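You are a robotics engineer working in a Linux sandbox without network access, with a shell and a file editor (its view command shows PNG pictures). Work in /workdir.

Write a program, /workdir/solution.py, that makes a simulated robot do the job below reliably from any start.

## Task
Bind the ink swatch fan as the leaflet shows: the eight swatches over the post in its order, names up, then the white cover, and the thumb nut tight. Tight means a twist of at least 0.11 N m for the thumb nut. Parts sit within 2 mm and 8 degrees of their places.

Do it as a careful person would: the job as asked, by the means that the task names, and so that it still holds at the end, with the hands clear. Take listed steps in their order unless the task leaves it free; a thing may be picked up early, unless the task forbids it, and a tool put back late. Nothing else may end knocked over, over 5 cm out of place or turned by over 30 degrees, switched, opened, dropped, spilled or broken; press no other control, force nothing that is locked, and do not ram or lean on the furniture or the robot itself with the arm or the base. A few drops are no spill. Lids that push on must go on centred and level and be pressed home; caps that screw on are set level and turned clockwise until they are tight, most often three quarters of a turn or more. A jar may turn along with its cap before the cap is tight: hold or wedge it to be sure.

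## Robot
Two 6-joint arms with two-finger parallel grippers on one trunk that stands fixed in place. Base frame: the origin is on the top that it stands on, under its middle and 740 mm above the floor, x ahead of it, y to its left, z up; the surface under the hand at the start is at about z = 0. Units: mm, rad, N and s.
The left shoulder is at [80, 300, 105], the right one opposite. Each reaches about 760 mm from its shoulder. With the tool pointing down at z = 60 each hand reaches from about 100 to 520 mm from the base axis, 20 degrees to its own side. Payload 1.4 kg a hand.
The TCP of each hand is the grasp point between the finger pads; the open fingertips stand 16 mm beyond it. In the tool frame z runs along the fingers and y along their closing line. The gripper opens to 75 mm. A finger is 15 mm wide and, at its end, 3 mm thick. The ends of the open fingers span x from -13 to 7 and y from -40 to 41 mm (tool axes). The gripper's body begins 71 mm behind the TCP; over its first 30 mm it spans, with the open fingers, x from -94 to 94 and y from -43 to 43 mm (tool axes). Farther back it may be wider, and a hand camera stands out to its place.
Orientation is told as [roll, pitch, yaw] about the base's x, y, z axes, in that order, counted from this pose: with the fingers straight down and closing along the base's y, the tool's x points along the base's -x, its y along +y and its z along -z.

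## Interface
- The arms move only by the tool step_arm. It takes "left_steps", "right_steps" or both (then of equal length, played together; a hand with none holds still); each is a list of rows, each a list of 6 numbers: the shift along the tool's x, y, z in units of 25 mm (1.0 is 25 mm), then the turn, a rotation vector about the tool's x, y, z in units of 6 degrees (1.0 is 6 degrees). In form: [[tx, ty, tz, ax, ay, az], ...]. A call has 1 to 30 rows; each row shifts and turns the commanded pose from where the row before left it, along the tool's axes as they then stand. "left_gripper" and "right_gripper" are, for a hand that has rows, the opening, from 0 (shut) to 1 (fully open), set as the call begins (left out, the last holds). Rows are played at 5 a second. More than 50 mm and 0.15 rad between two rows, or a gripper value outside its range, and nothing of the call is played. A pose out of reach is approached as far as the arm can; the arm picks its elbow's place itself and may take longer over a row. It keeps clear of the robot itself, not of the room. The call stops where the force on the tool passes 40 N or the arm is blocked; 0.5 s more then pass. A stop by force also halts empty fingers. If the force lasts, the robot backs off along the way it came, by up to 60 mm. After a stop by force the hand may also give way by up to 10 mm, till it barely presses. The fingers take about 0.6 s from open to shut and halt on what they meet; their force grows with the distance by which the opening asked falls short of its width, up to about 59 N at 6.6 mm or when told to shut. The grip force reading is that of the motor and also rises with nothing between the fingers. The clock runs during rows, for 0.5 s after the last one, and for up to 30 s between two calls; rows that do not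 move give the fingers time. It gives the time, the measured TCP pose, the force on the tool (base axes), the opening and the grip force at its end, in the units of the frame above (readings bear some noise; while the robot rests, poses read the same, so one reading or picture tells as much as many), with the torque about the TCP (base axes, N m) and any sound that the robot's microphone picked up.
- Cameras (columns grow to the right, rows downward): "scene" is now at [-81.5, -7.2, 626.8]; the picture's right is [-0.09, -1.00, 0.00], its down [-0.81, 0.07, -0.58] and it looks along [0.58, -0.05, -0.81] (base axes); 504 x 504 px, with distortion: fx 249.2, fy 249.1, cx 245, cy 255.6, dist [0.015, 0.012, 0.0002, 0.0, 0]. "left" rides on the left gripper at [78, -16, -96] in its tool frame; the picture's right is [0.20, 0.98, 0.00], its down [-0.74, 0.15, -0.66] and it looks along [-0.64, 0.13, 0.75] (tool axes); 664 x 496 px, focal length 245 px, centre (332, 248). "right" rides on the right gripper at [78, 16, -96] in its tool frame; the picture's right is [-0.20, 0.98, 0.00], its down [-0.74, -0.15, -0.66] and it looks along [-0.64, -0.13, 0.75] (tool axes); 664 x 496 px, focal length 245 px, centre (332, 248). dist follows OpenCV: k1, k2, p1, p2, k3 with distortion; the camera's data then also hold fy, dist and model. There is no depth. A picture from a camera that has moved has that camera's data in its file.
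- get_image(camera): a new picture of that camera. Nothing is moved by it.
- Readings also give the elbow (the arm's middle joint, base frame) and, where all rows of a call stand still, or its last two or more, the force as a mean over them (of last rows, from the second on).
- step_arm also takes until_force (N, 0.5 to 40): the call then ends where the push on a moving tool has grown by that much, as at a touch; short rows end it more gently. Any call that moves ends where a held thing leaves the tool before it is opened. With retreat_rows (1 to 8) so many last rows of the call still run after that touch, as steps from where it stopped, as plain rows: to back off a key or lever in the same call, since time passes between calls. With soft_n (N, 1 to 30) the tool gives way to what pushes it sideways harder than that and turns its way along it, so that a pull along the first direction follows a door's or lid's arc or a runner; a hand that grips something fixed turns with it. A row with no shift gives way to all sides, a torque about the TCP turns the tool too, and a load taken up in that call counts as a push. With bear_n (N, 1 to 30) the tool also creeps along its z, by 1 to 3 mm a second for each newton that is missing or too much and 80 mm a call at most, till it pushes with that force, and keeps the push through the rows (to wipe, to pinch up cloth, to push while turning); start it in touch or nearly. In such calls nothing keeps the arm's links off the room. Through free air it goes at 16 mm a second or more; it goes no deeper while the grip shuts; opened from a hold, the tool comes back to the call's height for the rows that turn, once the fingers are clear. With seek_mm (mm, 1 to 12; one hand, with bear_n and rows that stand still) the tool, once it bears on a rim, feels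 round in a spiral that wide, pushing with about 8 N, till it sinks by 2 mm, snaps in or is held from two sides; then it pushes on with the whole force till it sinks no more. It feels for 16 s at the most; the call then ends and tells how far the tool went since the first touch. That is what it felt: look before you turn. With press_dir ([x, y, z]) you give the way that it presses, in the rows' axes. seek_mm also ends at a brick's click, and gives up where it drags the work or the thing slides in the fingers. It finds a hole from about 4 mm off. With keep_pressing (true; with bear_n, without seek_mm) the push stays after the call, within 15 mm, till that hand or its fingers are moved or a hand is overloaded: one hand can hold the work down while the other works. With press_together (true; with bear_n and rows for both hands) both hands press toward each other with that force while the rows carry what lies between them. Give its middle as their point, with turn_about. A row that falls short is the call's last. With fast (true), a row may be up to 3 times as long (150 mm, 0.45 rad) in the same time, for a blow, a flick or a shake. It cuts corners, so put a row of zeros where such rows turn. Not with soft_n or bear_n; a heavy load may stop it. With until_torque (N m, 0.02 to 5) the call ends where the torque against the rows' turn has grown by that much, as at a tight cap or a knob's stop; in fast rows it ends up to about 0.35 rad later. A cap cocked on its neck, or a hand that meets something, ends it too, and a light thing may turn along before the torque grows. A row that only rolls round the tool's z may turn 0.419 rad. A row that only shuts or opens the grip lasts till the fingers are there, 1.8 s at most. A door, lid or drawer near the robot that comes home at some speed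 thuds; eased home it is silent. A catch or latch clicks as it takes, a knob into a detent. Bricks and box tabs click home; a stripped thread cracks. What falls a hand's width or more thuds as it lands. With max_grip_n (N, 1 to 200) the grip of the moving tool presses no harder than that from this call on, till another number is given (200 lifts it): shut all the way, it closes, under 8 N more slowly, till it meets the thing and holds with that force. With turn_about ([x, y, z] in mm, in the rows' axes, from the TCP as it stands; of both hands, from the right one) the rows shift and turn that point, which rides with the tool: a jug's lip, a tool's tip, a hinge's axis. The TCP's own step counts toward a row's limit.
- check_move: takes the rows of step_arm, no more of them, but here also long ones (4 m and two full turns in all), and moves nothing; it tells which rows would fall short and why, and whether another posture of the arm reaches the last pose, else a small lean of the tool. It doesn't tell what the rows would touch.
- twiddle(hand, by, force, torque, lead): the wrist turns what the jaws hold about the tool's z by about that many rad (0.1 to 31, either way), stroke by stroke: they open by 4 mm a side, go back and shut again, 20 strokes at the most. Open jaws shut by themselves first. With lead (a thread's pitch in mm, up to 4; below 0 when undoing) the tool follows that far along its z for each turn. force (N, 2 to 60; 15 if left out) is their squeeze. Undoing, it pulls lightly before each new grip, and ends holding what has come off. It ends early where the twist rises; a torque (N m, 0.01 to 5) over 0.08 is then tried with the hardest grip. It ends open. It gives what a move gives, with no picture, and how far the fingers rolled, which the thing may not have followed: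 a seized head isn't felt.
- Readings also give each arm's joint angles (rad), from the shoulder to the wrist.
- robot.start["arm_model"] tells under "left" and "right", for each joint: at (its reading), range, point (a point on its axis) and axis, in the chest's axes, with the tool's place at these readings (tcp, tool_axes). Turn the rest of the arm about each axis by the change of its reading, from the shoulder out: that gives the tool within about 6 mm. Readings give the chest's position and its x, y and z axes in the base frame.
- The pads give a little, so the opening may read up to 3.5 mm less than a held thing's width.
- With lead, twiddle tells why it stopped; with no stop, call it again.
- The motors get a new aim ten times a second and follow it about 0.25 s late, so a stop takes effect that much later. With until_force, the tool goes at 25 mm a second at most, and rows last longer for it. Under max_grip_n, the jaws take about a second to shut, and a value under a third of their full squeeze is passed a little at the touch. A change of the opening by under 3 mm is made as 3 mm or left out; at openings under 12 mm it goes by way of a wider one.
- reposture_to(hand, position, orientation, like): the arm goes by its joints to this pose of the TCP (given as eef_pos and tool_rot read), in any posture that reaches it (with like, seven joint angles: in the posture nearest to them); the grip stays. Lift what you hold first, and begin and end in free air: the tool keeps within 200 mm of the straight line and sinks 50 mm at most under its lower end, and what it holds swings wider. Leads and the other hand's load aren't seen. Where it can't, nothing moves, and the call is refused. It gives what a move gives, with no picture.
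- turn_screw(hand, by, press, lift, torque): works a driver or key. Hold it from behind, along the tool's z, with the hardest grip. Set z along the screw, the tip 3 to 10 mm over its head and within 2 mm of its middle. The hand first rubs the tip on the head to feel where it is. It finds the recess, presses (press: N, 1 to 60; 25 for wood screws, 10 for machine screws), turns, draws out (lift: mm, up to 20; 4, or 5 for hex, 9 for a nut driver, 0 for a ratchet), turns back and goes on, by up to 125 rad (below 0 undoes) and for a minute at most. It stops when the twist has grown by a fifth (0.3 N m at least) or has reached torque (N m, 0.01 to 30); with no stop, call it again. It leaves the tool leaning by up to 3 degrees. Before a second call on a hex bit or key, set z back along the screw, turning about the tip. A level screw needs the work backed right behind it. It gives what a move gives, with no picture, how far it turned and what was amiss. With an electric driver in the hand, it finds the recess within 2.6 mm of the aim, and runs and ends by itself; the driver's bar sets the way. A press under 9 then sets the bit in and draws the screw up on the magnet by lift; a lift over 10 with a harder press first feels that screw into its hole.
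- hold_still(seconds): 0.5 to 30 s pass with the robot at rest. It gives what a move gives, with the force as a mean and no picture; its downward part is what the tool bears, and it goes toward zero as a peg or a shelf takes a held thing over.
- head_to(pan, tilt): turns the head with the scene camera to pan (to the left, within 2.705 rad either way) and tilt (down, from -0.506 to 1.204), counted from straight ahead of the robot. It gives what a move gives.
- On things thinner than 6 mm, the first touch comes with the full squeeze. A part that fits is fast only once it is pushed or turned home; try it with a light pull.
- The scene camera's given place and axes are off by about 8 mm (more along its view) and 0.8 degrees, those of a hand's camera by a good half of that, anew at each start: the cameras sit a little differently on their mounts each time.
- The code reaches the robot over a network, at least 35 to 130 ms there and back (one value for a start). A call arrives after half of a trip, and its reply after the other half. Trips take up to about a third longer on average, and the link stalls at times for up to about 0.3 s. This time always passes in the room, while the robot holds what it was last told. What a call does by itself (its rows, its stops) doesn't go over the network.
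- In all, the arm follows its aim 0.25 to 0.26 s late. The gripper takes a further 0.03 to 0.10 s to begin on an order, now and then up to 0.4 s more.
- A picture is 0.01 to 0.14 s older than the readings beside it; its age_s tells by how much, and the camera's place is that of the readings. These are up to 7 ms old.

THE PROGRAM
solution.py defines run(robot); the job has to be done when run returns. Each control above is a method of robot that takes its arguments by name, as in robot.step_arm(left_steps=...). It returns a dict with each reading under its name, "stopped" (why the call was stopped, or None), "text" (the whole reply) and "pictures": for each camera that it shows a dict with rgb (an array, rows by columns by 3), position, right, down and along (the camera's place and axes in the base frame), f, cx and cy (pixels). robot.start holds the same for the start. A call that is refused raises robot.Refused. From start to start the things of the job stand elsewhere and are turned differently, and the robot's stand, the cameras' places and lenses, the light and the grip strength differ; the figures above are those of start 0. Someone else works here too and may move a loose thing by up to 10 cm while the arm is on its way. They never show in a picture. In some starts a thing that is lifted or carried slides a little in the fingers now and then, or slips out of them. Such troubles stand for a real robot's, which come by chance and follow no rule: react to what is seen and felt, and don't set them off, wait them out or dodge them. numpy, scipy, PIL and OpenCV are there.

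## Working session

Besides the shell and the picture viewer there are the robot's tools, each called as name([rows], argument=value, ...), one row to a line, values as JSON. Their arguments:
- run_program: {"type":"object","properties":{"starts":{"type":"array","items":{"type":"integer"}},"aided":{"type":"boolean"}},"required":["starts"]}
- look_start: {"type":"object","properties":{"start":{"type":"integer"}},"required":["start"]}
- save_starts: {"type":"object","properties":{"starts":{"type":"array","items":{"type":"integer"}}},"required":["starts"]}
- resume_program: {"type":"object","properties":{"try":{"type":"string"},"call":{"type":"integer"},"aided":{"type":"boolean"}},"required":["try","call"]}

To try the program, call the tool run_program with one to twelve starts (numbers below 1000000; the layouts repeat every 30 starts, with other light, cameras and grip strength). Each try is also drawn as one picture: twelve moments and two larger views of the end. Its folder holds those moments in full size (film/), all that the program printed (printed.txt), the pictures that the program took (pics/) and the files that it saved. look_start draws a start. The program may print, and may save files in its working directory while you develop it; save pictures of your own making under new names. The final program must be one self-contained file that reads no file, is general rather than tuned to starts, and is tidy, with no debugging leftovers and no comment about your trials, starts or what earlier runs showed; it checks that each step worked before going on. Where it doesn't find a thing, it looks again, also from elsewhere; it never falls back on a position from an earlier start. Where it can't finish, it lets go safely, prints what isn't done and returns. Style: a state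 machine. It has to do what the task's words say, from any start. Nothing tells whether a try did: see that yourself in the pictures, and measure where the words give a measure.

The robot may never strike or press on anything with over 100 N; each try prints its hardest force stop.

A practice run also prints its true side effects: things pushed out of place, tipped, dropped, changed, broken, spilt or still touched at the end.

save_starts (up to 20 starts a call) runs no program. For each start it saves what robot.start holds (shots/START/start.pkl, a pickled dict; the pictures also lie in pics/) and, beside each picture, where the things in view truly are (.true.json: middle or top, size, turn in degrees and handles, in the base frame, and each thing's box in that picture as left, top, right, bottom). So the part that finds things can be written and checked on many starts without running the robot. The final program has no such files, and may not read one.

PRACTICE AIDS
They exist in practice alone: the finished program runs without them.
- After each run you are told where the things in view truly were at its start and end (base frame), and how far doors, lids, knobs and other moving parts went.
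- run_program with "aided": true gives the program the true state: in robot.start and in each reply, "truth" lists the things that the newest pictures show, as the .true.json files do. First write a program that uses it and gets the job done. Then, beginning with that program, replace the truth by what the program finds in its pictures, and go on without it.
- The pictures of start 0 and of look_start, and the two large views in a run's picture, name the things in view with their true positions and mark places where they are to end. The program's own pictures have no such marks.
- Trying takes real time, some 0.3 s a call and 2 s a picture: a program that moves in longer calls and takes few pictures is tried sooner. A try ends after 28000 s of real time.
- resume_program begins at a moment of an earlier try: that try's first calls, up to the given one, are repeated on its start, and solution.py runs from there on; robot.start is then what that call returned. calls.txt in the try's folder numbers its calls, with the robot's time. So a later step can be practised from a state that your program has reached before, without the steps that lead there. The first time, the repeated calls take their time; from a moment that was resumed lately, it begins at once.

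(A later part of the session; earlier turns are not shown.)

```bash
cd /workdir; head -c 29000 src/f_job.py
```

```text
# ---------------------------------------------------------------- the job

GRIP_FORCE = 25.0
PIVOTING_FORCE = 10.0   # lets a plate turn between the pads
TURNING_FORCE = 35.0    # the pads slip on the nut at well over the twist asked for
SNUG, TIGHT = 0.09, 0.16    # N m beyond the wrist's friction; the task asks for 0.11
THREAD_PITCH = 1.0
MAX_ATTEMPTS, MAX_TOUCHES, MAX_STROKES = 12, 14, 30
HEAD_POSES = ((0.0, 0.95), (0.45, 0.95), (-0.45, 0.95), (0.0, 0.7))
LOOKOUTS = ((-30, -190), (40, -150), (30, 220), (-40, 160))     # from the jig
FAR_LOOKOUTS = ((-110, 0), (40, 0), (-90, -300), (70, -300), (70, 320), (-90, 320))


class Job:
    """A state machine: each state is a method that returns the next one, or None at the end."""

    def __init__(self, robot):
        self.robot = robot
        self.arms = [Arm(robot, "left"), Arm(robot, "right")]
        self.arm = self.arms[0]     # the one at work
        self.table = self.planner = self.grasp = self.place = None
        self.in_the_way = None      # a part that is being moved to make room for the next one
        self.attempts = dict.fromkeys(PARTS, 0)
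        self.interruptions = 0
        self.strokes = []           # the wrist's twist as read along each stroke on the nut
        self.tight = False

    @property
    def name(self):
        """The part at hand."""
        return self.in_the_way or PARTS[len(self.table.bound)]

    @property
    def part(self):
        return self.table.loose.get(self.name)

    def attempt(self):
        """Count another attempt at the part at hand; False when there have been too many."""
        self.attempts[self.name] += 1
        return self.attempts[self.name] <= MAX_ATTEMPTS

    def step(self, state):
        try:
            return state()
        except (Interrupted, self.robot.Refused) as reason:
            print(f"{state.__name__}: {reason}")
            self.interruptions += 1
            if state == self.give_up:
                return self.report
            return self.recover if self.table and self.attempt() else self.give_up

    # ------------------------------------------------------------ moves and looks

    def travel(self, arm, tool, via=(), **options):
        """Go up, across and down to a pose, with the other arm out of the way."""
        for other in self.arms:
            if other is not arm and np.linalg.norm(other.tool[:2, 3] - tool[:2, 3]) < 330:
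                self.park(other)
        self.arm = arm
        arm.arrive(*[raised(point, arm.held) for point in (arm.tool, *via, tool)], tool, **options)

    def park(self, arm):
        """Raise a hand and draw it back, at most a little beyond its end of the board."""
        beyond = self.table.jig[1, 3] * arm.outside + BOARD_LENGTH / 2 + 130 if self.table else 0
        home = arm.pointing(np.array([280, np.clip(beyond, 330, 440) * arm.outside, 200]), PITCHES[2])
        if np.linalg.norm(arm.tool[:3, 3] - home[:3, 3]) > 30:
            arm.move(shifted(raised(arm.tool), 15 * UP), home, step=35)

    def look_at(self, point, variant=0):
        """Look at a point on the table with a hand camera; other variants look from elsewhere."""
        arm, tool = self.planner.lookout(point, variant)
        self.travel(arm, tool, opening=FULL_OPENING)
        return self.table.observe(arm)

    def look_from_above(self):
        for arm in self.arms:
            self.park(arm)
        return self.robot.get_image(camera="scene")["pictures"]["scene"]

    def check_load(self):
        """Look at the held part; interrupts the state if it is gone or can't be made out."""
        if not (self.arm.holds() and any("load" in self.table.observe(self.arm).seen for _ in range(2))):
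            raise Interrupted(f"the {self.name} part isn't as it was in the fingers")

    def release(self):
        self.arm.grip(clear_opening(self.name))
        self.arm.held = None
        self.arm.move(raised(self.arm.tool))

    def on_post(self, bottom, aim=(0, 0, 0)):
        """The tool's pose that holds the load level around the post, its underside at a height."""
        held, seat = self.arm.held, self.planner.seat(self.name).frame
        seat = shifted(seat, aim + (bottom + held.shape.size[2] - seat[2, 3]) * UP)
        if self.name == "nut":
            seat = flat_pose(*seat[:3, 3], yaw_of(self.arm.pointing(seat[:3, 3]) @ held.frame))
        return seat @ inverse(held.frame)

    def miss(self):
        """Where the load's hole opens, counted from the top of the post."""
        load = self.arm.loads[0]
        mouth = carry(load.frame, (HOLE_AT * (load.name != "nut"), 0, -load.shape.size[2]))
        return mouth - self.table.post

    # ------------------------------------------------------------ finding things

    def survey(self):
        """Map the table with the scene camera."""
        for pan, tilt in HEAD_POSES:
            self.robot.head_to(pan=pan, tilt=tilt)
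            self.table = survey(self.look_from_above())
            if self.table:
                self.planner = Planner(self.table, self.arms)
                return self.calibrate
        return self.give_up

    def calibrate(self):
        """Look over the board with both hands, which shows how far their readings are off."""
        for offset in LOOKOUTS:
            self.table.find_missing(self.look_at(self.table.jig[:3, 3] + (*offset, 0)))
        return self.locate

    def locate(self):
        """Make sure that a hand camera has seen the next part and which end has the hole."""
        for variant in range(3):
            if self.part is None or self.part.known:
                break
            self.look_at(self.part.position, (variant + self.interruptions) % 3)
        if self.part and self.part.known:
            return self.plan
        self.table.reject(self.name)
        return self.search

    def search(self):
        """Look for a part that isn't where it was: from above, then with the hands."""
        if not self.attempt():
            return self.give_up
        self.table.find_missing(self.table.scene_view(self.look_from_above()))
        for offset in LOOKOUTS + FAR_LOOKOUTS:
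            if self.part:
                return self.locate
            self.table.find_missing(self.look_at(self.table.jig[:3, 3] + (*offset, 0)))
        self.table.rejected.clear()
        self.table.last_places.pop(self.name, None)
        return self.locate

    # ------------------------------------------------------------ carrying

    def plan(self):
        """Choose a grasp, and a place to lay the part out if it can't go straight to the post."""
        if self.in_the_way:
            self.in_the_way = None
            return self.locate
        if not self.attempt():
            return self.give_up
        plan = self.planner.plan(self.part)
        if plan is None:
            self.in_the_way, plan = self.planner.make_room(self.part) or (None, None)
        if plan is None:
            return self.drag
        self.grasp, self.place = plan
        log("plan", self.name, self.grasp.arm.side, round(np.degrees(self.grasp.pitch)), self.grasp.along, self.grasp.play, self.grasp.level, None if self.place is None else (self.place[:3, 3], round(np.degrees(yaw_of(self.place)))))
        return self.pick

    def pick(self):
        """Bring the fingers beside the part, shut them and lift it."""
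        arm, planned = self.grasp.arm, self.part
        normal = planned.frame[:3, 2]
        self.planner.setbacks[self.name, self.grasp.key] += 1
        self.travel(arm, shifted(self.planner.reach_down(self.grasp, planned)[0], 22 * normal),
                    opening=clear_opening(self.name, self.grasp.play))
        for approach in range(5):
            seen = self.name in self.table.observe(arm).seen
            if not seen:
                self.table.doubt(self.name)
            if not (seen and self.part.resembles(planned)):
                arm.move(raised(arm.tool))
                return self.locate
            tool, room = self.planner.reach_down(self.grasp, self.part)
            miss = twist_between(arm.tool, shifted(tool, 5 * normal))
            if np.linalg.norm(miss[:3]) < 2.2 and np.linalg.norm(miss[3:]) < 0.015:
                break
            arm.arrive(shifted(tool, 5 * normal))
        else:
            raise Interrupted(f"the hand doesn't get to the {self.name} part")
        arm.sink(shifted(tool, -PRESS_DEPTH * (room < 0.5) * UP))
        arm.grip(0, rows=5, max_grip_n=GRIP_FORCE)
        log("grip", approach, arm.opening, arm.reading("grasp_force"), tw(twist_between(tool, arm.tool)))
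        part = self.table.loose.pop(self.name)
        arm.held = part.at(inverse(arm.tool) @ part.frame)
        if arm.holds():
            arm.move(shifted(arm.tool, 25 * UP), step=10)
        self.check_load()
        self.planner.setbacks[self.name, self.grasp.key] -= 1
        log("in hand", arm.held.frame[:3, 3])
        return self.deliver

    def deliver(self):
        """Choose what becomes of the load."""
        if self.place is not None:
            return self.lay_out
        return self.turn_over if self.arm.held.face_down else self.thread

    def set_aside(self):
        """Find a place for a load that has to be taken anew."""
        self.place = self.planner.place_for(self.arm)
        return self.give_up if self.place is None else self.lay_out

    def drag(self):
        """Drag a part that can't be taken where it lies towards the open board, with a light push on its top."""
        way = self.planner.drag(self.part)
        log("drag", way and (way[0].side, way[1][:3, 3], way[2][:3, 3]))
        if way:
            arm, start, end = way
            self.travel(arm, shifted(start, 20 * UP), opening=DRAGGING_OPENING)
            if self.name in self.table.observe(arm).seen:
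                arm.arrive(shifted(start, 8 * UP))
                arm.sink(shifted(start, -2 * PRESS_DEPTH * UP))
                arm.move(shifted(end, -2 * PRESS_DEPTH * UP), step=3)
                log("dragged", arm.tool[:3, 3] - end[:3, 3], arm.reading("ft_force"))
                self.part.frame = shifted(self.part.frame, (arm.tool - start)[:3, 3] * (1, 1, 0))
            arm.move(raised(arm.tool))
        self.table.doubt(self.name)
        return self.locate

    def lay_out(self):
        """Lay the part down on the board, to take it again by a better hold."""
        arm = self.arm
        self.travel(arm, shifted(setting_down(arm.held, self.place), 12 * UP))
        self.table.observe(arm)
        if not arm.holds():
            raise Interrupted(f"the {self.name} part is no longer in the fingers")
        arm.sink(setting_down(arm.held, self.place))
        self.table.let_go(arm.held.at(self.place))
        self.release()
        self.table.observe(arm)
        log("laid", self.part and self.part.known, self.part and tw(twist_between(self.place, self.part.frame)))
        return self.locate

    def turn_over(self):
        """Stand a plate that lies face down on its free end, and lay it over on its back."""
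        arm = self.arm
        place = self.planner.turning_place(arm, arm.held)
        if place is None:
            return self.set_aside
        standing = shifted(turning_over(arm.held, place)[0], 18 * UP)
        self.travel(arm, standing, via=arm.path(arm.joints, arm.solve(standing)[0], 90, 0.3))
        self.check_load()
        tools = turning_over(arm.held, place)
        arm.sink(tools[0], max_grip_n=PIVOTING_FORCE)
        log("standing", place[:3, 3], round(np.degrees(yaw_of(place))), tw(twist_between(tools[0], arm.tool)), arm.reading("ft_force"), arm.reading("grasp_force"), arm.joints)
        self.table.let_go(Thing(self.name, place, ROUGHLY, arm.held.hole_clue))
        arm.held = None
        arm.follow(tools)
        log("laid over", tw(twist_between(tools[-1], arm.tool)), arm.reading("ft_force"), arm.opening)
        self.release()
        self.table.observe(arm)
        log("turned", self.part and (self.part.known, self.part.face_down), self.part and tw(twist_between(place, self.part.frame)))
        return self.locate

    def recover(self):
        """After a stop or a slip: go on with what the hand still holds, or else look for it."""
        arm = self.arm
        if self.table.nut:
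            arm.grip(clear_opening("nut"))
            arm.held = None
            arm.move(raised(arm.tool))
            return self.regrip
        if arm.held:
            arm.grip(0, rows=4)
        if arm.holds():
            seen = "load" in self.table.observe(arm).seen
            miss = self.miss()
            if miss[2] > -2 or np.linalg.norm(miss[:2]) > 3 or arm.held.face_down:
                arm.move(raised(arm.tool, arm.held), step=10)
                return self.deliver if seen and self.place is None else self.set_aside
            # What is already around the post stays there, as lifting it would take the stack along.
            if self.name == "nut":
                return self.start_nut
        near_post = arm.held and not self.in_the_way and np.linalg.norm(self.miss()[:2]) < 15
        if arm.held and not near_post:
            self.table.let_go(arm.loads[0])
        self.table.doubt(self.name)
        self.release()
        return self.confirm if near_post else self.locate

    # ------------------------------------------------------------ binding

    def thread(self):
        """Let the hole down on the post in light touches till it slips over."""
        arm, is_nut = self.arm, self.name == "nut"
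        self.travel(arm, self.on_post(POST_TOP + 9))
        self.check_load()
        bias = np.zeros(3)
        for touch in range(MAX_TOUCHES):
            sweep = 0.25 * np.sqrt(max(touch - 3, 0)) * np.array([np.cos(2.4 * touch), np.sin(2.4 * touch), 0])
            aim = bias + sweep
            if arm.solve(self.on_post(POST_TOP))[1] < 0:
                break
            for _ in range(3):
                arm.arrive(self.on_post(POST_TOP + 4, aim))
                if np.linalg.norm((self.miss() - aim)[:2]) < 1.0:
                    break
            arm.sink(self.on_post(POST_TOP - 7, aim), step=1)
            if -4 < self.miss()[2] < -1.5 and not is_nut:
                arm.sink(self.on_post(POST_TOP - 10, aim), step=1)
            self.check_load()
            miss, lean = self.miss(), tilt_of(arm.loads[0].frame)
            log("touch", miss, "aim", aim, round(np.degrees(lean), 1), arm.reading("ft_force"), arm.held.frame[:3, 3])
            if miss[2] < (-2 if is_nut else -3.5):
                if np.linalg.norm(miss[:2]) < 3 and (is_nut or lean < np.radians(3)):
                    return self.start_nut if is_nut else self.lower
            elif abs(miss[2]) < 2:
                # The part rests on the post, so its seen height tells how deep the camera misjudges it.
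                ray = self.table.post - arm.camera[:3, 3]
                bias += 0.6 * (np.clip(ray * miss[2] / ray[2], -2, 2) - bias)
        return self.set_aside

    def lower(self):
        """Guide the plate down between the pins and let it go just over the stack."""
        arm, stack = self.arm, self.table.top.position[2]
        low = self.on_post(stack)
        arm.sink(shifted(low, (stack + 1 - carry(low, FINGER_ENDS)[:, 2].min()) * UP), step=3)
        self.check_load()
        log("lowered", self.miss()[:2], tw(twist_between(self.planner.seat(self.name).frame, arm.loads[0].frame)), arm.reading("ft_force"))
        if tilt_of(arm.loads[0].frame) > np.radians(5):
            raise Interrupted(f"the {self.name} part is caught on a pin")
        self.release()
        return self.confirm

    def confirm(self):
        """See that the part lies at its place on the post."""
        seat = self.planner.seat(self.name)
        for variant in range(3):
            view = self.look_at(seat.position, variant) if variant else self.table.observe(self.arm)
            if self.table.accept(view, seat):
                log("bound", tw(twist_between(self.table.jig, seat.frame)))
                return self.regrip if self.table.nut else self.locate
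        self.table.let_go(seat)
        return self.locate

    def start_nut(self):
        """The nut has caught on the thread; from here on it is turned and never lifted."""
        nut = self.arm.loads[0]
        self.table.nut = nut.at(flat_pose(*self.table.post[:2], nut.position[2], 0), ON_POST)
        self.arm.held = None
        self.arm.grip(0, rows=1, max_grip_n=TURNING_FORCE)
        return self.turn_nut

    def turn_nut(self):
        """One clockwise stroke under a light push, cut short when the twist shows the nut tight.

        It also ends when the pads begin to roll off a nut that has stopped turning.
        """
        arm, post = self.arm, self.table.post
        start = arm.tool
        room = wrap(yaw_of(start) - yaw_of(arm.pointing(post))) - self.planner.roll_range(self.grasp)[0]
        angles = np.linspace(0, room, 2 + int(room / 0.125))
        idle = np.median(sum(self.strokes[:4], []) or [0.1])
        self.strokes.append([])
        for section in np.array_split(angles, 1 + len(angles) // 7):
            arm.follow([pose(post - (PRESS_DEPTH + THREAD_PITCH * angle / (2 * np.pi)) * UP,
                             turn(-angle * UP)) @ shifted(start, -post) for angle in section])
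            self.strokes[-1].append(arm.reading("torque")[2])
            twists = np.array(sum(self.strokes[-3:], [])) - idle
            self.tight = (twists > TIGHT).sum() >= 2
            if self.tight or twists.max() > SNUG and np.linalg.norm((arm.tool - start)[:2, 3]) > 2:
                break
        log("stroke", round(room, 2), self.strokes[-1], arm.opening, arm.tool[:3, 3] - post, "idle", round(idle, 3))
        self.table.nut.frame = shifted(self.table.nut.frame, -THREAD_PITCH * section[-1] / (2 * np.pi) * UP)
        arm.grip(clear_opening("nut") + 8, rows=2)
        return self.regrip

    def regrip(self):
        """Turn the open hand back and look at the nut: it is done, or is taken for another stroke."""
        arm, nut = self.arm, self.table.nut
        last_roll = self.planner.roll_range(self.grasp)[1]

        def around(roll, lift=0.0):
            return self.planner.around_post(arm, self.grasp.pitch, roll, nut.position[2] - 6 + lift)

        if np.linalg.norm(arm.tool[:3, 3] - around(0)[:3, 3]) > 12:
            self.travel(arm, around(0, 20), opening=clear_opening("nut") + 8)
        roll = wrap(yaw_of(arm.tool) - yaw_of(around(0)))
        arm.follow([around(r, 3) for r in np.linspace(roll, last_roll, 3 + int((last_roll - roll) / 0.13))])
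        arm.arrive(around(last_roll))
        seen = "nut" in self.table.observe(arm).seen
        gap = nut.position[2] - NUT_HEIGHT - self.table.top.position[2]
        log("nut", seen, round(gap, 1), arm.tool[:3, 3] - around(last_roll)[:3, 3])
        if seen and self.tight and gap < 2:
            return self.finish
        self.tight = False
        if len(self.strokes) >= MAX_STROKES:
            return self.give_up
        arm.grip(0, rows=4, max_grip_n=TURNING_FORCE)
        if abs(arm.opening - grip_width("nut")) > 3:
            raise Interrupted("the nut isn't between the fingers")
        return self.turn_nut

    # ------------------------------------------------------------ ending

    def finish(self):
        for arm in self.arms:
            self.park(arm)
        return self.report

    def give_up(self):
        """Set down what is held, on the board or else on what lies under it, and take the hands away."""
        arm = self.arm
        if arm.holds():
            self.place = self.planner.place_for(arm)
            if self.place is None:
                corners = arm.loads[0].corners()
                drop = (corners[:, 2] - self.table.heights(corners)).min()
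                arm.move(shifted(arm.tool, (3 - drop) * UP), step=5)
            else:
                self.travel(arm, setting_down(arm.held, self.place))
        arm.grip(FULL_OPENING)
        arm.held = None
        return self.finish

    def report(self):
        left = PARTS[len(self.table.bound):] if self.table else PARTS
        if self.tight:
            print("The fan is bound and its nut is tight.")
        elif self.table and self.table.nut:
            print("Not done: the nut is on the post, but not known to be tight.")
        else:
            print("Not done: these parts are not on the post:", ", ".join(left))


def run(robot):
    job = Job(robot)
    state = job.survey
    while state:
        state = job.step(state)
```

```bash
cd /workdir; tail -c +29001 src/f_job.py
```

```text
(no output)
```

```bash
cd /workdir; cat dev/q.sh dev/p.sh dev/f.sh; grep -n "DROP\|PRINT" runs/030_start98/log.txt | cut -c1-200; ls runs/030_start98 | head
```

```text
#!/bin/bash
# q.sh run from to : log lines of a call range
awk -v a=$2 -v b=$3 '{n=substr($1,2)+0} n>=a && n<=b' /workdir/runs/$1/log.txt | tr -s ' ' | sed 's/\[ /[/g; s/ \]/]/g; s/np.float32//g' | cut -c1-${4:-190}
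#!/bin/bash
# p.sh run : printed without the 'see' lines
grep -v '   see \|STATE' /workdir/runs/$1*/log.txt | tr -s ' ' | sed 's/\[ /[/g; s/ \]/]/g'
#!/bin/bash
# log from the last DROP/STOPPED on, without see/STATE lines; args: run lines width
L=/workdir/runs/$1/log.txt; n=$(grep -n -E " DROP |left the tool" $L | grep -v PRINT | tail -1 | cut -d: -f1)
tail -n +$n $L | grep -v -E " see | STATE | TEXT " | sed -E 's/ +/ /g; s/\[ /[/g; s/ \]/]/g' | cut -c1-${3:-130} | head -${2:-25}
32:[24 47s] DROP red [ 3.88 -2.94 71.63] 90
33:[26 51s] PRINT thread: test drop
84:[70 139s] DROP orange [-12.23  58.03  64.27] 55
85:[72 143s] PRINT lay_out: test drop
97:[87 173s] PRINT pick: the orange part isn't as it was in the fingers
108:[100 202s] PRINT pick: the orange part isn't as it was in the fingers
119:[112 231s] PRINT pick: the orange part isn't as it was in the fingers
132:[128 260s] PRINT pick: the orange part isn't as it was in the fingers
138:[132 265s] PRINT lay_out: stopped in row 1 (right hand): the held thing left the tool; the commanded pose is now the measured one
162:[154 312s] PRINT Not done: these parts are not on the post: orange, yellow, green, blue, purple, brown, grey, cover, nut
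calls.txt
film
film.png
log.pkl
log.txt
o
pics
printed.txt
s
solution.py
```

```bash
cd /workdir; sed -n 100,135p src/b_vision.py; cat dev/load.py
```

```text
        """A copy in which only the gripper's body is masked."""
        other = copy.copy(self)
        other.clear = np.ones_like(self.clear)
        other.clear[PALM_ROW:] = 0
        return other

    def balance(self, board, things):
        """Take the board's colour from where it lies bare."""
        points = carry(board.frame, grid(np.arange(-296, 297, 8.0), np.arange(-128, 129, 8.0), 0))
        points = points.reshape(-1, 3)
        bare = self.sees(points)
        for thing in things:
            if thing.shape.size:
                bare &= ~thing.covers(points, 10) & ~thing.hides(self.eye, points, 6)
        if bare.sum() > 20:
            colours = self.sample(self.project(points[bare]))
            self.board_colour = lit_colour(colours)
            unclipped = colours[colours.max(1) < 250]
            if self.board_colour.max() >= 250 and len(unclipped) > 20:
                hue = lit_colour(unclipped)
                self.board_colour = hue * (self.board_colour / hue).max()


# ---------------------------------------------------------------- fitting outlines

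class Match:
    """How well an outline fits a picture, from its points that are in view and that lie on an edge."""

    def __init__(self, shape, in_view=(), hits=()):
        in_view, hits = np.array(in_view, int), np.array(hits, int)
        self.hits, self.count = len(hits), len(in_view)
        self.shows_bore = (~shape.rim[hits]).sum() >= 10
        # The ends count on their own, as only they or the hole fix an outline lengthwise.
        lengthwise = 0.1 + shape.ends[hits].sum() / max(shape.ends[in_view].sum(), 10)
        self.agreement = min(self.hits / max(self.count, 40), max(lengthwise, 0.7 * self.shows_bore))

import pickle,json,sys,time,glob
exec(''.join(open(f).read() for f in sorted(glob.glob('/workdir/src/*.py'))))
def log(*a): pass
np.set_printoptions(suppress=True,linewidth=220,precision=2)
def short(n): return n.replace(' swatch','').replace('fan front ','').replace('thumb ','').replace('fan back cover','back')
def truth(s): return {short(t['name']):t for t in json.load(open(f'/workdir/shots/{s}/pics/000_scene.true.json'))['things']}
def start(s): return pickle.load(open(f'/workdir/shots/{s}/start.pkl','rb'))
def tw(t): return np.r_[t[:3],np.degrees(t[3:])]
def overlay(view,things,sc=2,rows=340):
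    im=view.rgb*(0.6+0.4*view.clear[...,None]); im=cv2.resize(im[:rows],None,fx=sc,fy=sc,interpolation=cv2.INTER_CUBIC).clip(0,255).astype(np.uint8).copy()
    for t in things:
        for p in view.project(carry(t.frame,t.shape.points)):
            if np.abs(p).max()<2000: cv2.circle(im,tuple(((p+.5)*sc-.5).round().astype(int)),1,(0,255,255),-1)
    return im[...,::-1]
def line(v):
    d=v.debug; return f"innov {tw(d['innovation']).round(1)} n{d['tries']} {d['total']} "+' '.join(f'{n[:3]}{m.hits}/{m.count}' for n,m in d['matches'].items())+' '+' '.join(f"H{n[:3]}{h}" for n,h in d['holes'].items())
import os
class _U(pickle.Unpickler):
    def persistent_load(s,k): return None if k=='REC' else SHAPES[k[2:]] if k.startswith('S:') else globals()[k]
def rundir(r): return sorted(glob.glob(f'/workdir/runs/{r}*'))[0]
def states(r,pat='*'): return sorted(glob.glob(rundir(r)+f'/s/*_{pat}.pkl'))
def load_state(p): return _U(open(p,'rb')).load()
_cache={}
def run_pictures(r):
    if r not in _cache:
        s,calls,fix=pickle.load(open(rundir(r)+'/log.pkl','rb'))
        calls=[('pad',{},{})]*int(open(rundir(r)+'/log.txt').readline()[1:].split()[0])+calls
        files=[f for f in sorted(glob.glob(rundir(r)+'/pics/*.png'),key=lambda f:int(os.path.basename(f).split('_')[0])) if not os.path.basename(f).startswith('000')]
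        idx=[i+1 for i,c in enumerate(calls) if c[0]=='get_image']
        files=files[len(files)-len(idx):]
        _cache[r]=calls,dict(zip(idx,files))
    return _cache[r]
class Replay:
    def __init__(s,r,n): s.r,s.n=r,n
    def get_image(s,camera):
        calls,files=run_pictures(s.r); p=dict(calls[s.n-1][2]['pictures'][camera]); p['rgb']=cv2.imread(files[s.n])[...,::-1].copy()
        return {'pictures':{camera:p}}
Table.last_places=property(lambda s:s.__dict__.setdefault('_lp',{}),lambda s,v:s.__dict__.__setitem__('_lp',v)); Job.in_the_way=None; Grasp.level=False; Thing.face_down=False; Arm.shortfalls=(); Arm.adrift=False; Job.interruptions=0
def drops():
    for f in sorted(glob.glob('/workdir/dev/cases/drops_*.pkl')): yield from pickle.load(open(f,'rb'))
```

```bash
cd /workdir; dev/q.sh 030_start98 68 160 170 | head -90
```

```text
[69 135s] see r [-1. 0.2 -0.6 0. -0. 0.2] n2 [566 635] boa49/49 blo51/66 bar27/40 red87/94 yel42/43 pur102/102 bro58/69 nut1/20 gre47/49 cov102/103 (99, 110, True, 1.0) {
[69 135s] in hand [-44.94 0.45 35.62]
[69 135s] STATE deliver orange
[69 135s] STATE lay_out orange
[70 139s] DROP orange [-12.23 58.03 64.27] 55
[72 143s] PRINT lay_out: test drop
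[72 143s] STATE recover orange
[75 147s] STATE locate orange
[79 158s] refit orange (108, 110, array([-1.1, 12.5, -0.4, -5.1, -5.6, 8.7]))
[79 158s] see l [-0.8 -1.2 -0.4 0.1 0. -0.] n2 [451 526] boa100/101 blo48/88 bar18/32 red81/92 yel44/45 blu103/105 bro57/63 {'orange': ('name', 1.0)}
[79 158s] STATE plan orange
[79 158s] plan orange left -15 35 14.0 True (array([200.54, 9.13, 12.]), 91)
[79 158s] STATE pick orange
[81 164s] see l [0.8 1.2 1. -0.2 -0.2 0.] n2 [360 403] boa55/55 blo23/39 bar63/78 red22/25 blu67/72 gre35/36 ora95/98 {'orange': ('name', 0.93)}
[83 166s] see l [-0.1 0.1 0.1 -0. 0. -0.1] n1 [285 306] boa50/50 blo14/16 bar65/75 red27/30 gre33/33 ora96/102 {'orange': ('name', 0.85)}
[85 168s] see l [0.4 0.1 -0.2 0. -0.1 0.1] n2 [277 308] boa49/49 blo13/20 bar57/73 red29/30 gre33/33 ora96/103 {'orange': ('name', 0.87)}
[87 173s] grip 2 34.3 21.9 [0. -0.8 2.1 -0.1 -0.1 0.3]
[87 173s] PRINT pick: the orange part isn't as it was in the fingers
[87 173s] STATE recover orange
[90 177s] STATE locate orange
[92 182s] refit orange (102, 106, array([-0. , -0.4, 1.2, -2. , -4.6, 0.4]))
[92 182s] see l [-0.3 -0.9 -0.4 0. -0. -0.] n2 [527 605] boa100/100 blo43/62 bar47/67 red78/95 blu49/49 pur35/36 bro42/47 gre34/39 cov99/110 {'grey': (None, 6.1), 'cover'
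[92 182s] STATE plan orange
[92 182s] plan orange right -15 35 14.0 True (array([200.54, 9.13, 12.]), 91)
[92 182s] STATE pick orange
[96 195s] see r [2.2 -6.8 0.5 -0.4 0.7 -0.1] n2 [472 500] boa54/54 blo21/30 bar31/36 red53/64 gre49/50 pur40/40 gre58/59 cov71/72 ora95/95 {'green': (None, 0.66), 'grey':
[98 198s] see r [0.6 -0.5 0.1 -0. -0. 0.] n1 [403 439] boa49/51 blo22/30 bar26/31 red46/59 gre49/49 pur13/13 gre57/58 cov55/62 ora86/86 {'green': (None, 1.05), 'grey': (N
[100 202s] grip 1 35.0 21.2 [-1.2 1.5 1.3 0.2 0.1 -0.]
[100 202s] PRINT pick: the orange part isn't as it was in the fingers
[100 202s] STATE recover orange
[103 206s] STATE locate orange
[106 216s] refit orange (99, 103, array([-2.3, 2. , 1. , -1.4, -0.3, -0.3]))
[106 216s] see l [-0.1 0.2 0.3 0. -0.1 0.1] n2 [712 807] boa81/81 blo64/91 bar50/65 red72/87 yel53/53 gre63/64 blu50/56 pur60/62 bro95/96 gre88/110 cov36/42 {'green': ('n
[106 216s] STATE plan orange
[106 216s] plan orange left -15 35 14.0 True (array([200.54, 9.13, 12.]), 91)
[106 216s] STATE pick orange
[108 224s] see l [0.4 1. 0.4 -0.2 -0.1 0.] n1 [425 456] boa58/60 blo33/42 bar65/76 red30/31 blu72/74 bro26/26 gre36/37 ora105/110 {'orange': ('name', 0.74)}
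[110 226s] see l [0.2 -0.2 0.2 0. -0. -0.] n2 [285 320] boa49/49 blo13/25 bar58/73 red34/34 gre34/35 ora97/104 {'orange': ('name', 0.82)}
[112 231s] grip 1 35.0 21.3 [-0.1 -0.5 2.3 -0.1 -0.3 0.4]
[112 231s] PRINT pick: the orange part isn't as it was in the fingers
[112 231s] STATE recover orange
[115 235s] STATE locate orange
[117 238s] refit orange (109, 110, array([-0.2, -0.1, 0.5, -1.1, -2.3, -0.2]))
[117 238s] see l [-1.1 -0.8 -0.5 0.1 0.1 -0.] n2 [475 573] boa88/90 blo48/94 bar49/73 red88/107 yel47/47 blu109/110 bro46/52 {'orange': ('name', 1.0)}
[117 238s] STATE plan orange
[117 238s] plan orange right -15 35 14.0 True (array([200.54, 9.13, 12.]), 91)
[117 238s] STATE pick orange
[121 253s] see r [0.2 -0.6 -0.2 0. 0.1 0.] n1 [489 521] boa49/53 blo25/32 bar30/40 red57/66 gre46/48 pur59/59 gre64/64 cov67/67 ora92/92 {'green': (None, 0.74), 'grey': (
[123 255s] see r [0.3 -0.3 -0. -0. 0. -0.] n1 [414 446] boa51/51 blo24/32 bar28/32 red53/64 gre48/48 pur15/15 gre53/57 cov57/61 ora85/86 {'green': (None, 0.84), 'grey': (
[125 259s] grip 1 35.2 21.1 [0.1 0.3 1.3 -0.1 -0.2 -0.6]
[127 260s] see r [-1.4 0.1 -0.2 -0.1 -0.1 0.1] n1 [356 385] boa55/56 blo20/28 bar19/30 red42/47 gre68/71 pur33/33 gre60/60 cov59/60 (32, 96, False, 1.0) {'green': ('name'
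[128 260s] see r [-0.2 0. -0. -0. -0. 0.] n1 [353 389] boa55/56 blo20/29 bar17/30 red40/50 gre68/71 pur33/33 gre60/60 cov60/60 (39, 93, False, 0.97) {'green': ('name', 0.
[128 260s] PRINT pick: the orange part isn't as it was in the fingers
[128 260s] STATE recover orange
[130 262s] see r [-0. -0. 0. -0.1 0. 0.1] n1 [354 389] boa55/56 blo22/29 bar18/30 red39/50 gre68/71 pur33/33 gre60/60 cov59/60 (38, 89, False, 0.96) {'green': ('name', 0.
[131 264s] STATE set_aside orange
[131 264s] STATE lay_out orange
[132 265s] STOPPED step_arm stopped in row 1 (right hand): the held thing left the tool; the commanded pose is now the measured one
[132 265s] PRINT lay_out: stopped in row 1 (right hand): the held thing left the tool; the commanded pose is now the measured one
[132 265s] STATE recover orange
[135 269s] STATE locate orange
[138 279s] refit orange (91, 94, array([4.2, -0.5, 2.3, 0.8, -0.5, 0.7]))
[138 279s] see l [0.2 0.3 -0.3 -0. -0.1 0.1] n2 [696 787] boa78/78 blo63/93 bar47/64 red67/83 yel56/56 gre66/66 blu49/56 pur54/56 bro82/87 gre101/110 cov33/38 {'green': (
[138 279s] STATE plan orange
[138 279s] plan orange left -29 35 14.0 True (array([200.54, 9.13, 12.]), 91)
[138 279s] STATE pick orange
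[140 288s] see l [0.5 0.3 0.3 -0.1 -0.1 -0.1] n2 [475 547] boa98/99 blo30/44 bar61/72 red35/36 yel20/20 blu63/93 bro29/37 gre35/36 ora104/110 {'orange': ('name', 0.73)}
[142 290s] see l [0.1 0.2 0.3 0. -0.1 0.1] n2 [405 469] boa91/92 blo10/15 bar60/67 red27/29 blu54/97 bro17/20 gre31/31 cov14/14 ora101/104 {'orange': ('name', 0.63)}
[144 294s] grip 1 36.0 20.8 [0. -1.2 1.8 0.1 -0. 0.3]
[146 296s] see l [-0.4 0. -0.4 0. 0.1 -0.] n2 [341 383] boa100/101 blo36/41 bar60/74 red13/13 yel22/27 blu38/52 bro40/43 gre32/32 (87, 110, True, 1.0) 
[146 296s] in hand [-31.9 -0.65 25.33]
[146 296s] STATE deliver orange
[146 296s] STATE lay_out orange
[148 300s] see l [0.6 1.4 -1.1 0.3 0. -0.1] n1 [310 340] boa76/77 blo64/66 bar21/27 red71/82 yel12/12 blu32/32 bro34/44 (50, 110, False, 0.8) 
[152 304s] refit orange (110, 110, array([0.5, -0.6, -0. , 0. , 0. , -0.5]))
[152 304s] see l [-1.1 -0.1 -0.7 -0. 0. -0.1] n2 [354 399] boa87/87 blo53/77 bar3/6 red81/91 yel10/11 blu73/79 bro47/48 {'orange': ('name', 0.97)}
[152 304s] laid True [0.5 -0.6 0. 0. 0. -0.5]
[152 304s] STATE locate orange
[152 304s] STATE plan orange
[152 304s] STATE give_up orange
[153 306s] STATE finish orange
[154 312s] STATE report orange
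[154 312s] PRINT Not done: these parts are not on the post: orange, yellow, green, blue, purple, brown, grey, cover, nut
```

```bash
cd /workdir; cat dev/tile.py; python3 dev/tile.py view/t.png 2 0.6 runs/030_start98/o/079.jpg runs/030_start98/o/085.jpg runs/030_start98/o/098.jpg runs/030_start98/o/127.jpg
```

```text
import sys,cv2,numpy as np
# usage: tile.py out cols scale files...
out,cols,sc=sys.argv[1],int(sys.argv[2]),float(sys.argv[3])
ims=[]
for f in sys.argv[4:]:
    crop=None
    if '@' in f: f,c=f.split('@'); crop=[int(x) for x in c.split(',')]
    im=cv2.imread(f)
    if crop: im=im[crop[1]:crop[3],crop[0]:crop[2]]
    im=cv2.resize(im,None,fx=sc,fy=sc,interpolation=cv2.INTER_CUBIC if sc>1 else cv2.INTER_AREA)
    cv2.putText(im,f.split('/')[-1][:-4],(3,14),0,0.5,(0,0,255),1); ims.append(im)
H=max(i.shape[0] for i in ims);W=max(i.shape[1] for i in ims)
ims=[cv2.copyMakeBorder(i,0,H-i.shape[0],0,W-i.shape[1],0) for i in ims]
while len(ims)%cols: ims.append(np.zeros_like(ims[0]))
cv2.imwrite(out,np.vstack([np.hstack(ims[i:i+cols]) for i in range(0,len(ims),cols)]))
```

View /workdir/view/t.png

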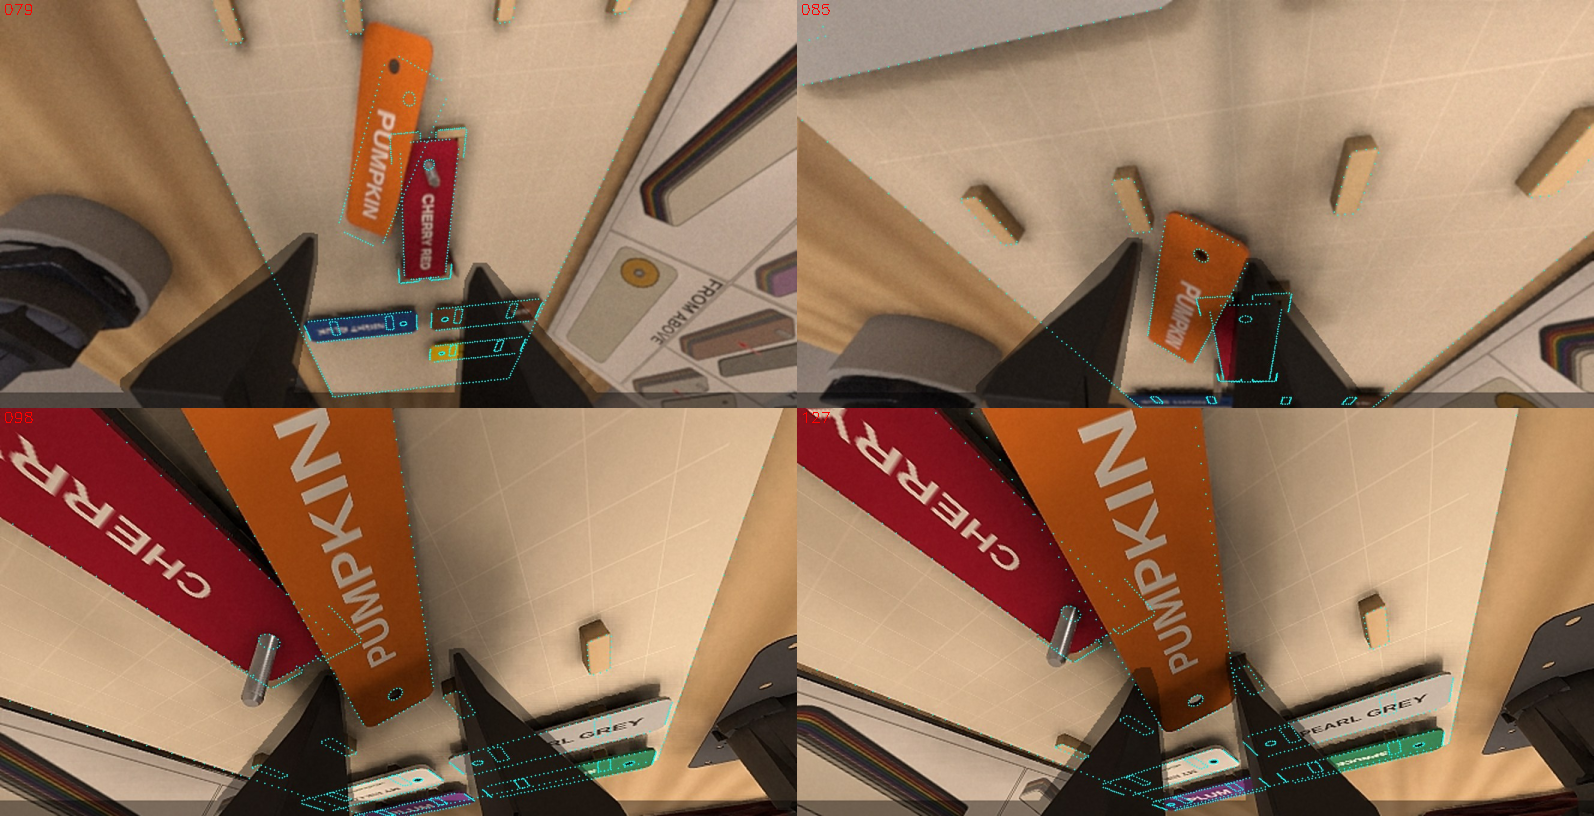

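```bash
cd /workdir; for s in 96 101; do echo == $s; L=runs/030_start$s/log.txt; n=$(grep -n " DROP " $L | tail -1 | cut -d: -f1); tail -n +$n $L | grep -v " STATE " | sed -E 's/ +/ /g; s/\[ /[/g; s/ \]/]/g; s/see (.) \[[^]]*\] n. /see \1 /; s/(boa|blo|bar)[0-9/]+ //g' | cut -c1-150 | head -60; done
```

```text
== 96
[39 74s] DROP orange [27.06 64.45 65.98] -50
[41 78s] PRINT lay_out: test drop
[46 86s] refit orange (109, 110, array([17.9, 16.4, -11.8, 15.2, -20.7, 15.8]))
[46 86s] see l [526 593] red68/72 yel109/110 blu46/46 bro105/110 nut41/46 {'orange': ('name', 0.9)}
[46 86s] plan orange left 0 -49 14.0 True (array([287.05, 4.06, 12.]), -150)
[48 92s] see l [453 495] red39/47 blu41/44 pur41/42 nut51/62 gre47/47 cov109/110 ora71/71 {'purple': (None, 0.0), 'grey': (None, 6.39), 'cover': ('tit
[50 94s] see l [411 441] red39/43 blu21/21 nut57/62 gre44/44 cov110/110 ora92/93 {'grey': (None, 7.41), 'cover': ('title', 1.37), 'orange': ('name', 0
[52 97s] see l [397 428] red35/39 blu19/19 nut55/62 gre45/45 cov110/110 ora87/87 {'grey': (None, 7.15), 'cover': ('title', 1.37), 'orange': ('name', 0
[54 102s] grip 2 1.4 22.0 [-1. -2. 1.1 -0.2 -0. 0.2]
[54 102s] PRINT pick: the orange part isn't as it was in the fingers
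[59 110s] refit orange None
[59 110s] see l [663 754] red68/110 yel86/87 blu63/63 pur51/51 bro67/71 nut48/62 cov110/110 {'blue': ('name', 0.86), 'purple': (None, 0.91), 'cover': 
[61 115s] refit orange None
[61 115s] see l [480 546] red64/88 gre54/54 pur44/44 bro25/26 gre80/82 cov55/58 {'grey': ('name', 4.95), 'cover': (None, 1.53)}
[63 123s] refit orange None
[63 123s] see l [535 613] red64/86 yel109/110 blu26/26 bro109/110 nut52/62 
[65 129s] find orange 0.01 [571.78 -48.02]
[67 134s] see r [832 895] red95/110 yel108/110 blu99/99 pur72/72 bro86/92 nut59/62 cov101/102 {'yellow': ('name', 1.02), 'blue': ('name', 1.36), 'brow
[67 134s] find orange 0.22 [421.78 109.98]
[69 137s] refit nut None
[69 137s] see r [680 760] red77/110 yel99/100 blu51/51 pur50/52 bro104/110 nut34/36 cov66/66 {'yellow': ('name', 1.81), 'blue': (None, 0.95), 'brown':
[69 137s] find orange 0.19 [417.78 91.98]
[69 137s] find nut 0.15 [311.92 -41.14]
[71 143s] see l [475 539] red46/66 gre42/44 pur91/95 gre58/58 cov106/110 {'green': (None, 0.2), 'purple': ('name', 1.21), 'grey': (None, 3.96), 'cover
[71 143s] find orange 0.05 [497.78 -10.02]
[71 143s] find nut 0.05 [437.92 36.86]
[74 150s] refit nut (52, 62, array([-0.1, -0.4, -0. , 0. , 0. , -0.5]))
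[74 150s] see l [756 808] red49/56 yel72/72 gre73/73 blu65/65 pur67/67 bro59/59 gre96/97 cov64/66 {'green': ('name', 0.2), 'purple': ('name', 0.2), 'g
[74 150s] find orange 0.02 [295.78 -30.02]
[76 155s] see l [511 558] red71/83 blu71/71 bro47/47 nut56/62 gre18/18 cov25/26 {'blue': ('name', 0.64)}
[76 155s] find orange 0.06 [429.78 63.98]
[78 159s] see l [481 549] red60/102 yel68/69 blu78/78 bro76/80 nut11/13 {'blue': ('name', 0.75), 'brown': (None, 1.07)}
[78 159s] find orange 0.02 [489.78 -16.02]
[81 167s] see r [402 404] red33/34 blu110/110 bro78/78 {'blue': ('name', 1.21)}
[81 167s] find orange 0.0 [491.78 -34.02]
[83 171s] see r [257 263] yel104/106 bro88/88 {'yellow': ('name', 2.23), 'brown': ('name', 0.2)}
[83 171s] find orange 0.05 [579.78 -2.02]
[85 176s] see l [256 263] pur102/102 cov86/86 {'purple': ('name', 0.98), 'cover': ('title', 0.2)}
[85 176s] find orange 0.0 [505.78 137.98]
[87 180s] see l [451 466] gre92/95 pur36/36 gre109/110 cov54/54 {'green': ('name', 0.97), 'grey': ('name', 6.27)}
[87 180s] find orange 0.0 [517.78 85.98]
[90 184s] find orange 0.09 [407.05 63.58]
[92 189s] see r [846 902] red98/110 yel108/110 blu100/100 pur74/74 bro90/95 nut62/62 cov104/105 {'yellow': ('name', 1.27), 'blue': ('name', 1.22), 'br
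[92 189s] find orange 0.22 [423.05 107.58]
[94 193s] refit nut None
[94 193s] see r [675 756] red70/110 yel98/100 blu51/51 pur48/50 bro107/110 nut33/35 cov64/64 {'yellow': ('name', 1.8), 'blue': (None, 0.96), 'brown': 
[94 193s] find orange 0.27 [421.05 89.58]
[94 193s] find nut 0.13 [311.83 -41.03]
[96 199s] see l [490 549] red46/66 gre43/44 pur91/95 bro11/11 gre58/58 cov105/110 {'green': (None, 0.2), 'purple': ('name', 1.19), 'grey': (None, 4.04
[96 199s] find orange 0.22 [417.05 71.58]
[96 199s] find nut 0.06 [391.83 78.97]
[99 206s] refit nut (52, 62, array([-0.1, -0.4, -0. , 0. , -0. , -0.4]))
[99 206s] see l [742 803] red46/55 yel67/69 gre74/74 blu64/64 pur67/67 bro58/58 gre96/97 cov62/66 {'green': ('name', 0.2), 'purple': ('name', 0.2), 'g
[99 206s] find orange 0.03 [371.05 91.58]
[101 211s] see l [487 539] red70/82 blu72/72 bro49/52 nut57/62 gre18/18 {'blue': ('name', 0.69)}
[101 211s] find orange 0.18 [421.05 71.58]
[103 215s] see l [478 543] red64/101 yel68/69 blu76/76 bro74/79 nut10/12 {'blue': ('name', 0.7), 'brown': (None, 0.99)}
[103 215s] find orange 0.14 [421.05 53.58]
[106 223s] see r [398 405] red36/38 blu110/110 bro73/73 {'blue': ('name', 1.37)}
[106 223s] find orange 0.01 [463.05 27.58]
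== 101
[167 318s] DROP green [-7.34 46.69 75.38] 107
[169 322s] PRINT thread: test drop
[176 338s] refit green (82, 102, array([-34.2, 26.4, -26.7, -5.9, -6. , -14.1]))
[176 338s] see r [212 256] yel26/31 gre35/35 cov19/19 {'green': ('name', 0.56)}
[176 338s] plan green right 0 49 14.0 True (array([189.61, -67.88, 12.]), 90)
[178 344s] see r [307 343] yel58/63 gre47/52 cov7/7 gre81/86 {'grey': (None, 1.79), 'green': ('name', 0.66)}
[180 346s] see r [269 302] yel53/58 gre28/30 gre76/85 {'grey': (None, 0.0), 'green': ('name', 0.6)}
[182 352s] grip 1 1.6 24.9 [-1.9 0.7 2.1 0.1 0.2 -0.2]
[182 352s] PRINT pick: the green part isn't as it was in the fingers
[187 361s] refit green (103, 110, array([6.3, -3.8, 1.3, -0.2, -10.3, 6.5]))
[187 361s] see r [784 907] yel73/94 blu106/110 pur105/110 bro64/82 nut47/62 gre77/94 cov69/77 {'blue': ('name', 0.62), 'grey': ('name', 3.86), 'green'
[187 361s] drag ('left', array([238.21, -24.12, 38.61]), array([207.85, -41.53, 38.61]))
[190 374s] see l [420 462] yel30/41 blu101/110 gre86/92 {'blue': ('name', 0.39), 'green': ('name', 1.27)}
[193 381s] dragged [2.13 1.01 -1.65] [-0.4, 3.1, 0.0]
[197 391s] refit green (97, 105, array([28.1, 15.3, -1.5, 1.4, -4.6, 1.3]))
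[197 391s] see r [811 963] yel64/99 blu102/110 pur104/110 bro44/60 nut49/62 gre89/110 cov61/69 {'blue': ('name', 0.66), 'grey': ('name', 3.33), 'green
[197 391s] drag ('left', array([237.78, -24.49, 41.14]), array([220.76, -55.07, 41.14]))
[200 404s] see l [654 718] yel40/44 blu86/86 pur13/13 bro105/110 nut34/62 gre48/49 cov66/67 gre95/99 {'blue': ('name', 0.57), 'grey': (None, 5.13), 'c
[203 411s] dragged [0.8 1.13 -0.86] [-0.7, 3.4, -0.7]
[207 422s] refit green (99, 110, array([16.1, 28.3, -0.4, 1. , 0. , 0.6]))
[207 422s] see r [783 914] yel75/106 blu101/110 pur105/110 bro40/52 nut53/62 gre80/96 cov86/94 {'blue': ('name', 0.81), 'grey': ('name', 3.42), 'green
[207 422s] drag ('left', array([237.57, -24.56, 41.21]), array([202.58, -24.99, 41.21]))
[210 434s] see l [655 718] yel42/44 blu86/86 pur13/13 bro107/110 nut29/62 gre48/49 cov66/67 gre99/99 {'blue': ('name', 0.67), 'grey': (None, 5.7), 'co
[213 441s] dragged [1.56 -0.7 -5.32] [3.8, -4.7, -0.1]
[217 452s] refit green (96, 104, array([34.2, 0.3, -1.3, 1.3, 13.4, 1.]))
[217 452s] see r [797 957] yel68/99 blu103/110 pur70/74 bro57/75 nut42/62 gre96/110 cov41/49 {'blue': ('name', 0.7), 'grey': ('name', 3.01), 'green': 
[217 452s] plan green right 0 35 14.0 True (array([189.61, -67.88, 12.]), 90)
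[219 460s] see r [252 310] yel48/77 gre26/26 gre81/95 {'green': ('name', 0.57)}
[221 462s] see r [208 266] yel39/71 gre79/90 {'green': ('name', 0.43)}
[223 468s] grip 1 1.8 25.6 [-2.1 -1.7 2.2 -0. 0.3 -0.4]
[223 468s] PRINT pick: the green part isn't as it was in the fingers
[228 476s] refit green None
[228 476s] see r [500 549] yel98/108 pur13/13 bro57/66 gre47/48 cov83/86 {'brown': ('name', 0.93), 'grey': ('name', 0.05)}
[230 481s] refit green None
[230 481s] see r [281 334] yel60/93 gre68/71 cov19/20 
[232 488s] refit green None
[232 488s] see r [811 916] yel97/109 blu103/110 pur103/110 bro71/84 nut47/62 gre74/88 cov77/85 {'blue': ('name', 0.62), 'grey': ('name', 3.92)}
[234 494s] find green 0.01 [189.43 -102.98]
[236 498s] see r [464 536] yel96/110 blu80/90 bro61/75 cov31/34 {'brown': ('name', 0.2)}
[236 498s] find green 0.0 [189.43 -104.98]
[238 502s] see r [530 603] yel94/110 blu49/56 bro97/110 nut52/62 cov28/29 {'blue': (None, 0.86), 'brown': ('name', 0.99)}
[238 502s] find green 0.0 [339.43 69.02]
[240 507s] see l [664 731] yel107/110 pur76/79 bro95/95 gre69/69 cov105/110 {'purple': ('name', 0.2), 'grey': ('name', 2.77), 'cover': ('title', 1.42)
[240 507s] find green 0.01 [293.43 -104.98]
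[243 514s] see l [609 641] yel42/47 blu47/47 pur110/110 gre101/102 cov75/79 {'purple': ('name', 1.1), 'grey': ('name', 5.48), 'cover': ('title', 1.47)
[243 514s] find green 0.0 [83.43 -194.98]
[246 524s] see r [409 483] yel48/64 blu71/78 bro96/105 gre53/56 {'blue': ('name', 0.76)}
[246 524s] find green 0.02 [199.43 55.02]
[248 528s] see r [549 683] yel87/110 pur42/42 bro75/102 gre77/84 cov47/49 {'brown': ('name', 0.62)}
[248 528s] find green 0.0 [181.43 53.02]
[252 540s] see l [357 410] yel53/84 blu104/110 bro67/77 nut12/17 {'blue': ('name', 0.93)}
[252 540s] find green 0.02 [197.43 -102.98]
[255 548s] see r [216 235] bro64/64 nut55/62 {'brown': ('name', 0.2)}
[255 548s] find green 0.0 [407.43 -156.98]
[257 552s] see l [316 336] pur101/101 gre15/15 cov102/110 {'purple': ('name', 0.2), 'cover': ('title', 1.38)}
[257 552s] find green 0.0 [309.43 51.02]
[261 563s] see r [434 482] pur98/105 gre92/110 cov101/110 {'grey': ('name', 4.01), 'cover': ('title', 0.98)}
[261 563s] find green 0.0 [191.43 89.02]
[263 568s] find green 0.1 [229.61 -33.56]
[265 572s] see r [438 510] yel92/110 blu82/91 bro50/61 cov26/26 {'blue': ('name', 0.87), 'brown': ('name', 0.2)}
```

```bash
cd /workdir; python3 dev/tile.py view/t.png 3 0.45 runs/030_start96/o/046.jpg runs/030_start96/o/052.jpg runs/030_start96/o/059.jpg runs/030_start96/o/061.jpg runs/030_start96/o/063.jpg runs/030_start96/o/067.jpg runs/030_start101/o/176.jpg runs/030_start101/o/180.jpg runs/030_start101/o/187.jpg runs/030_start101/o/217.jpg runs/030_start101/o/221.jpg runs/030_start101/o/228.jpg
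```

```text
(no output)
```

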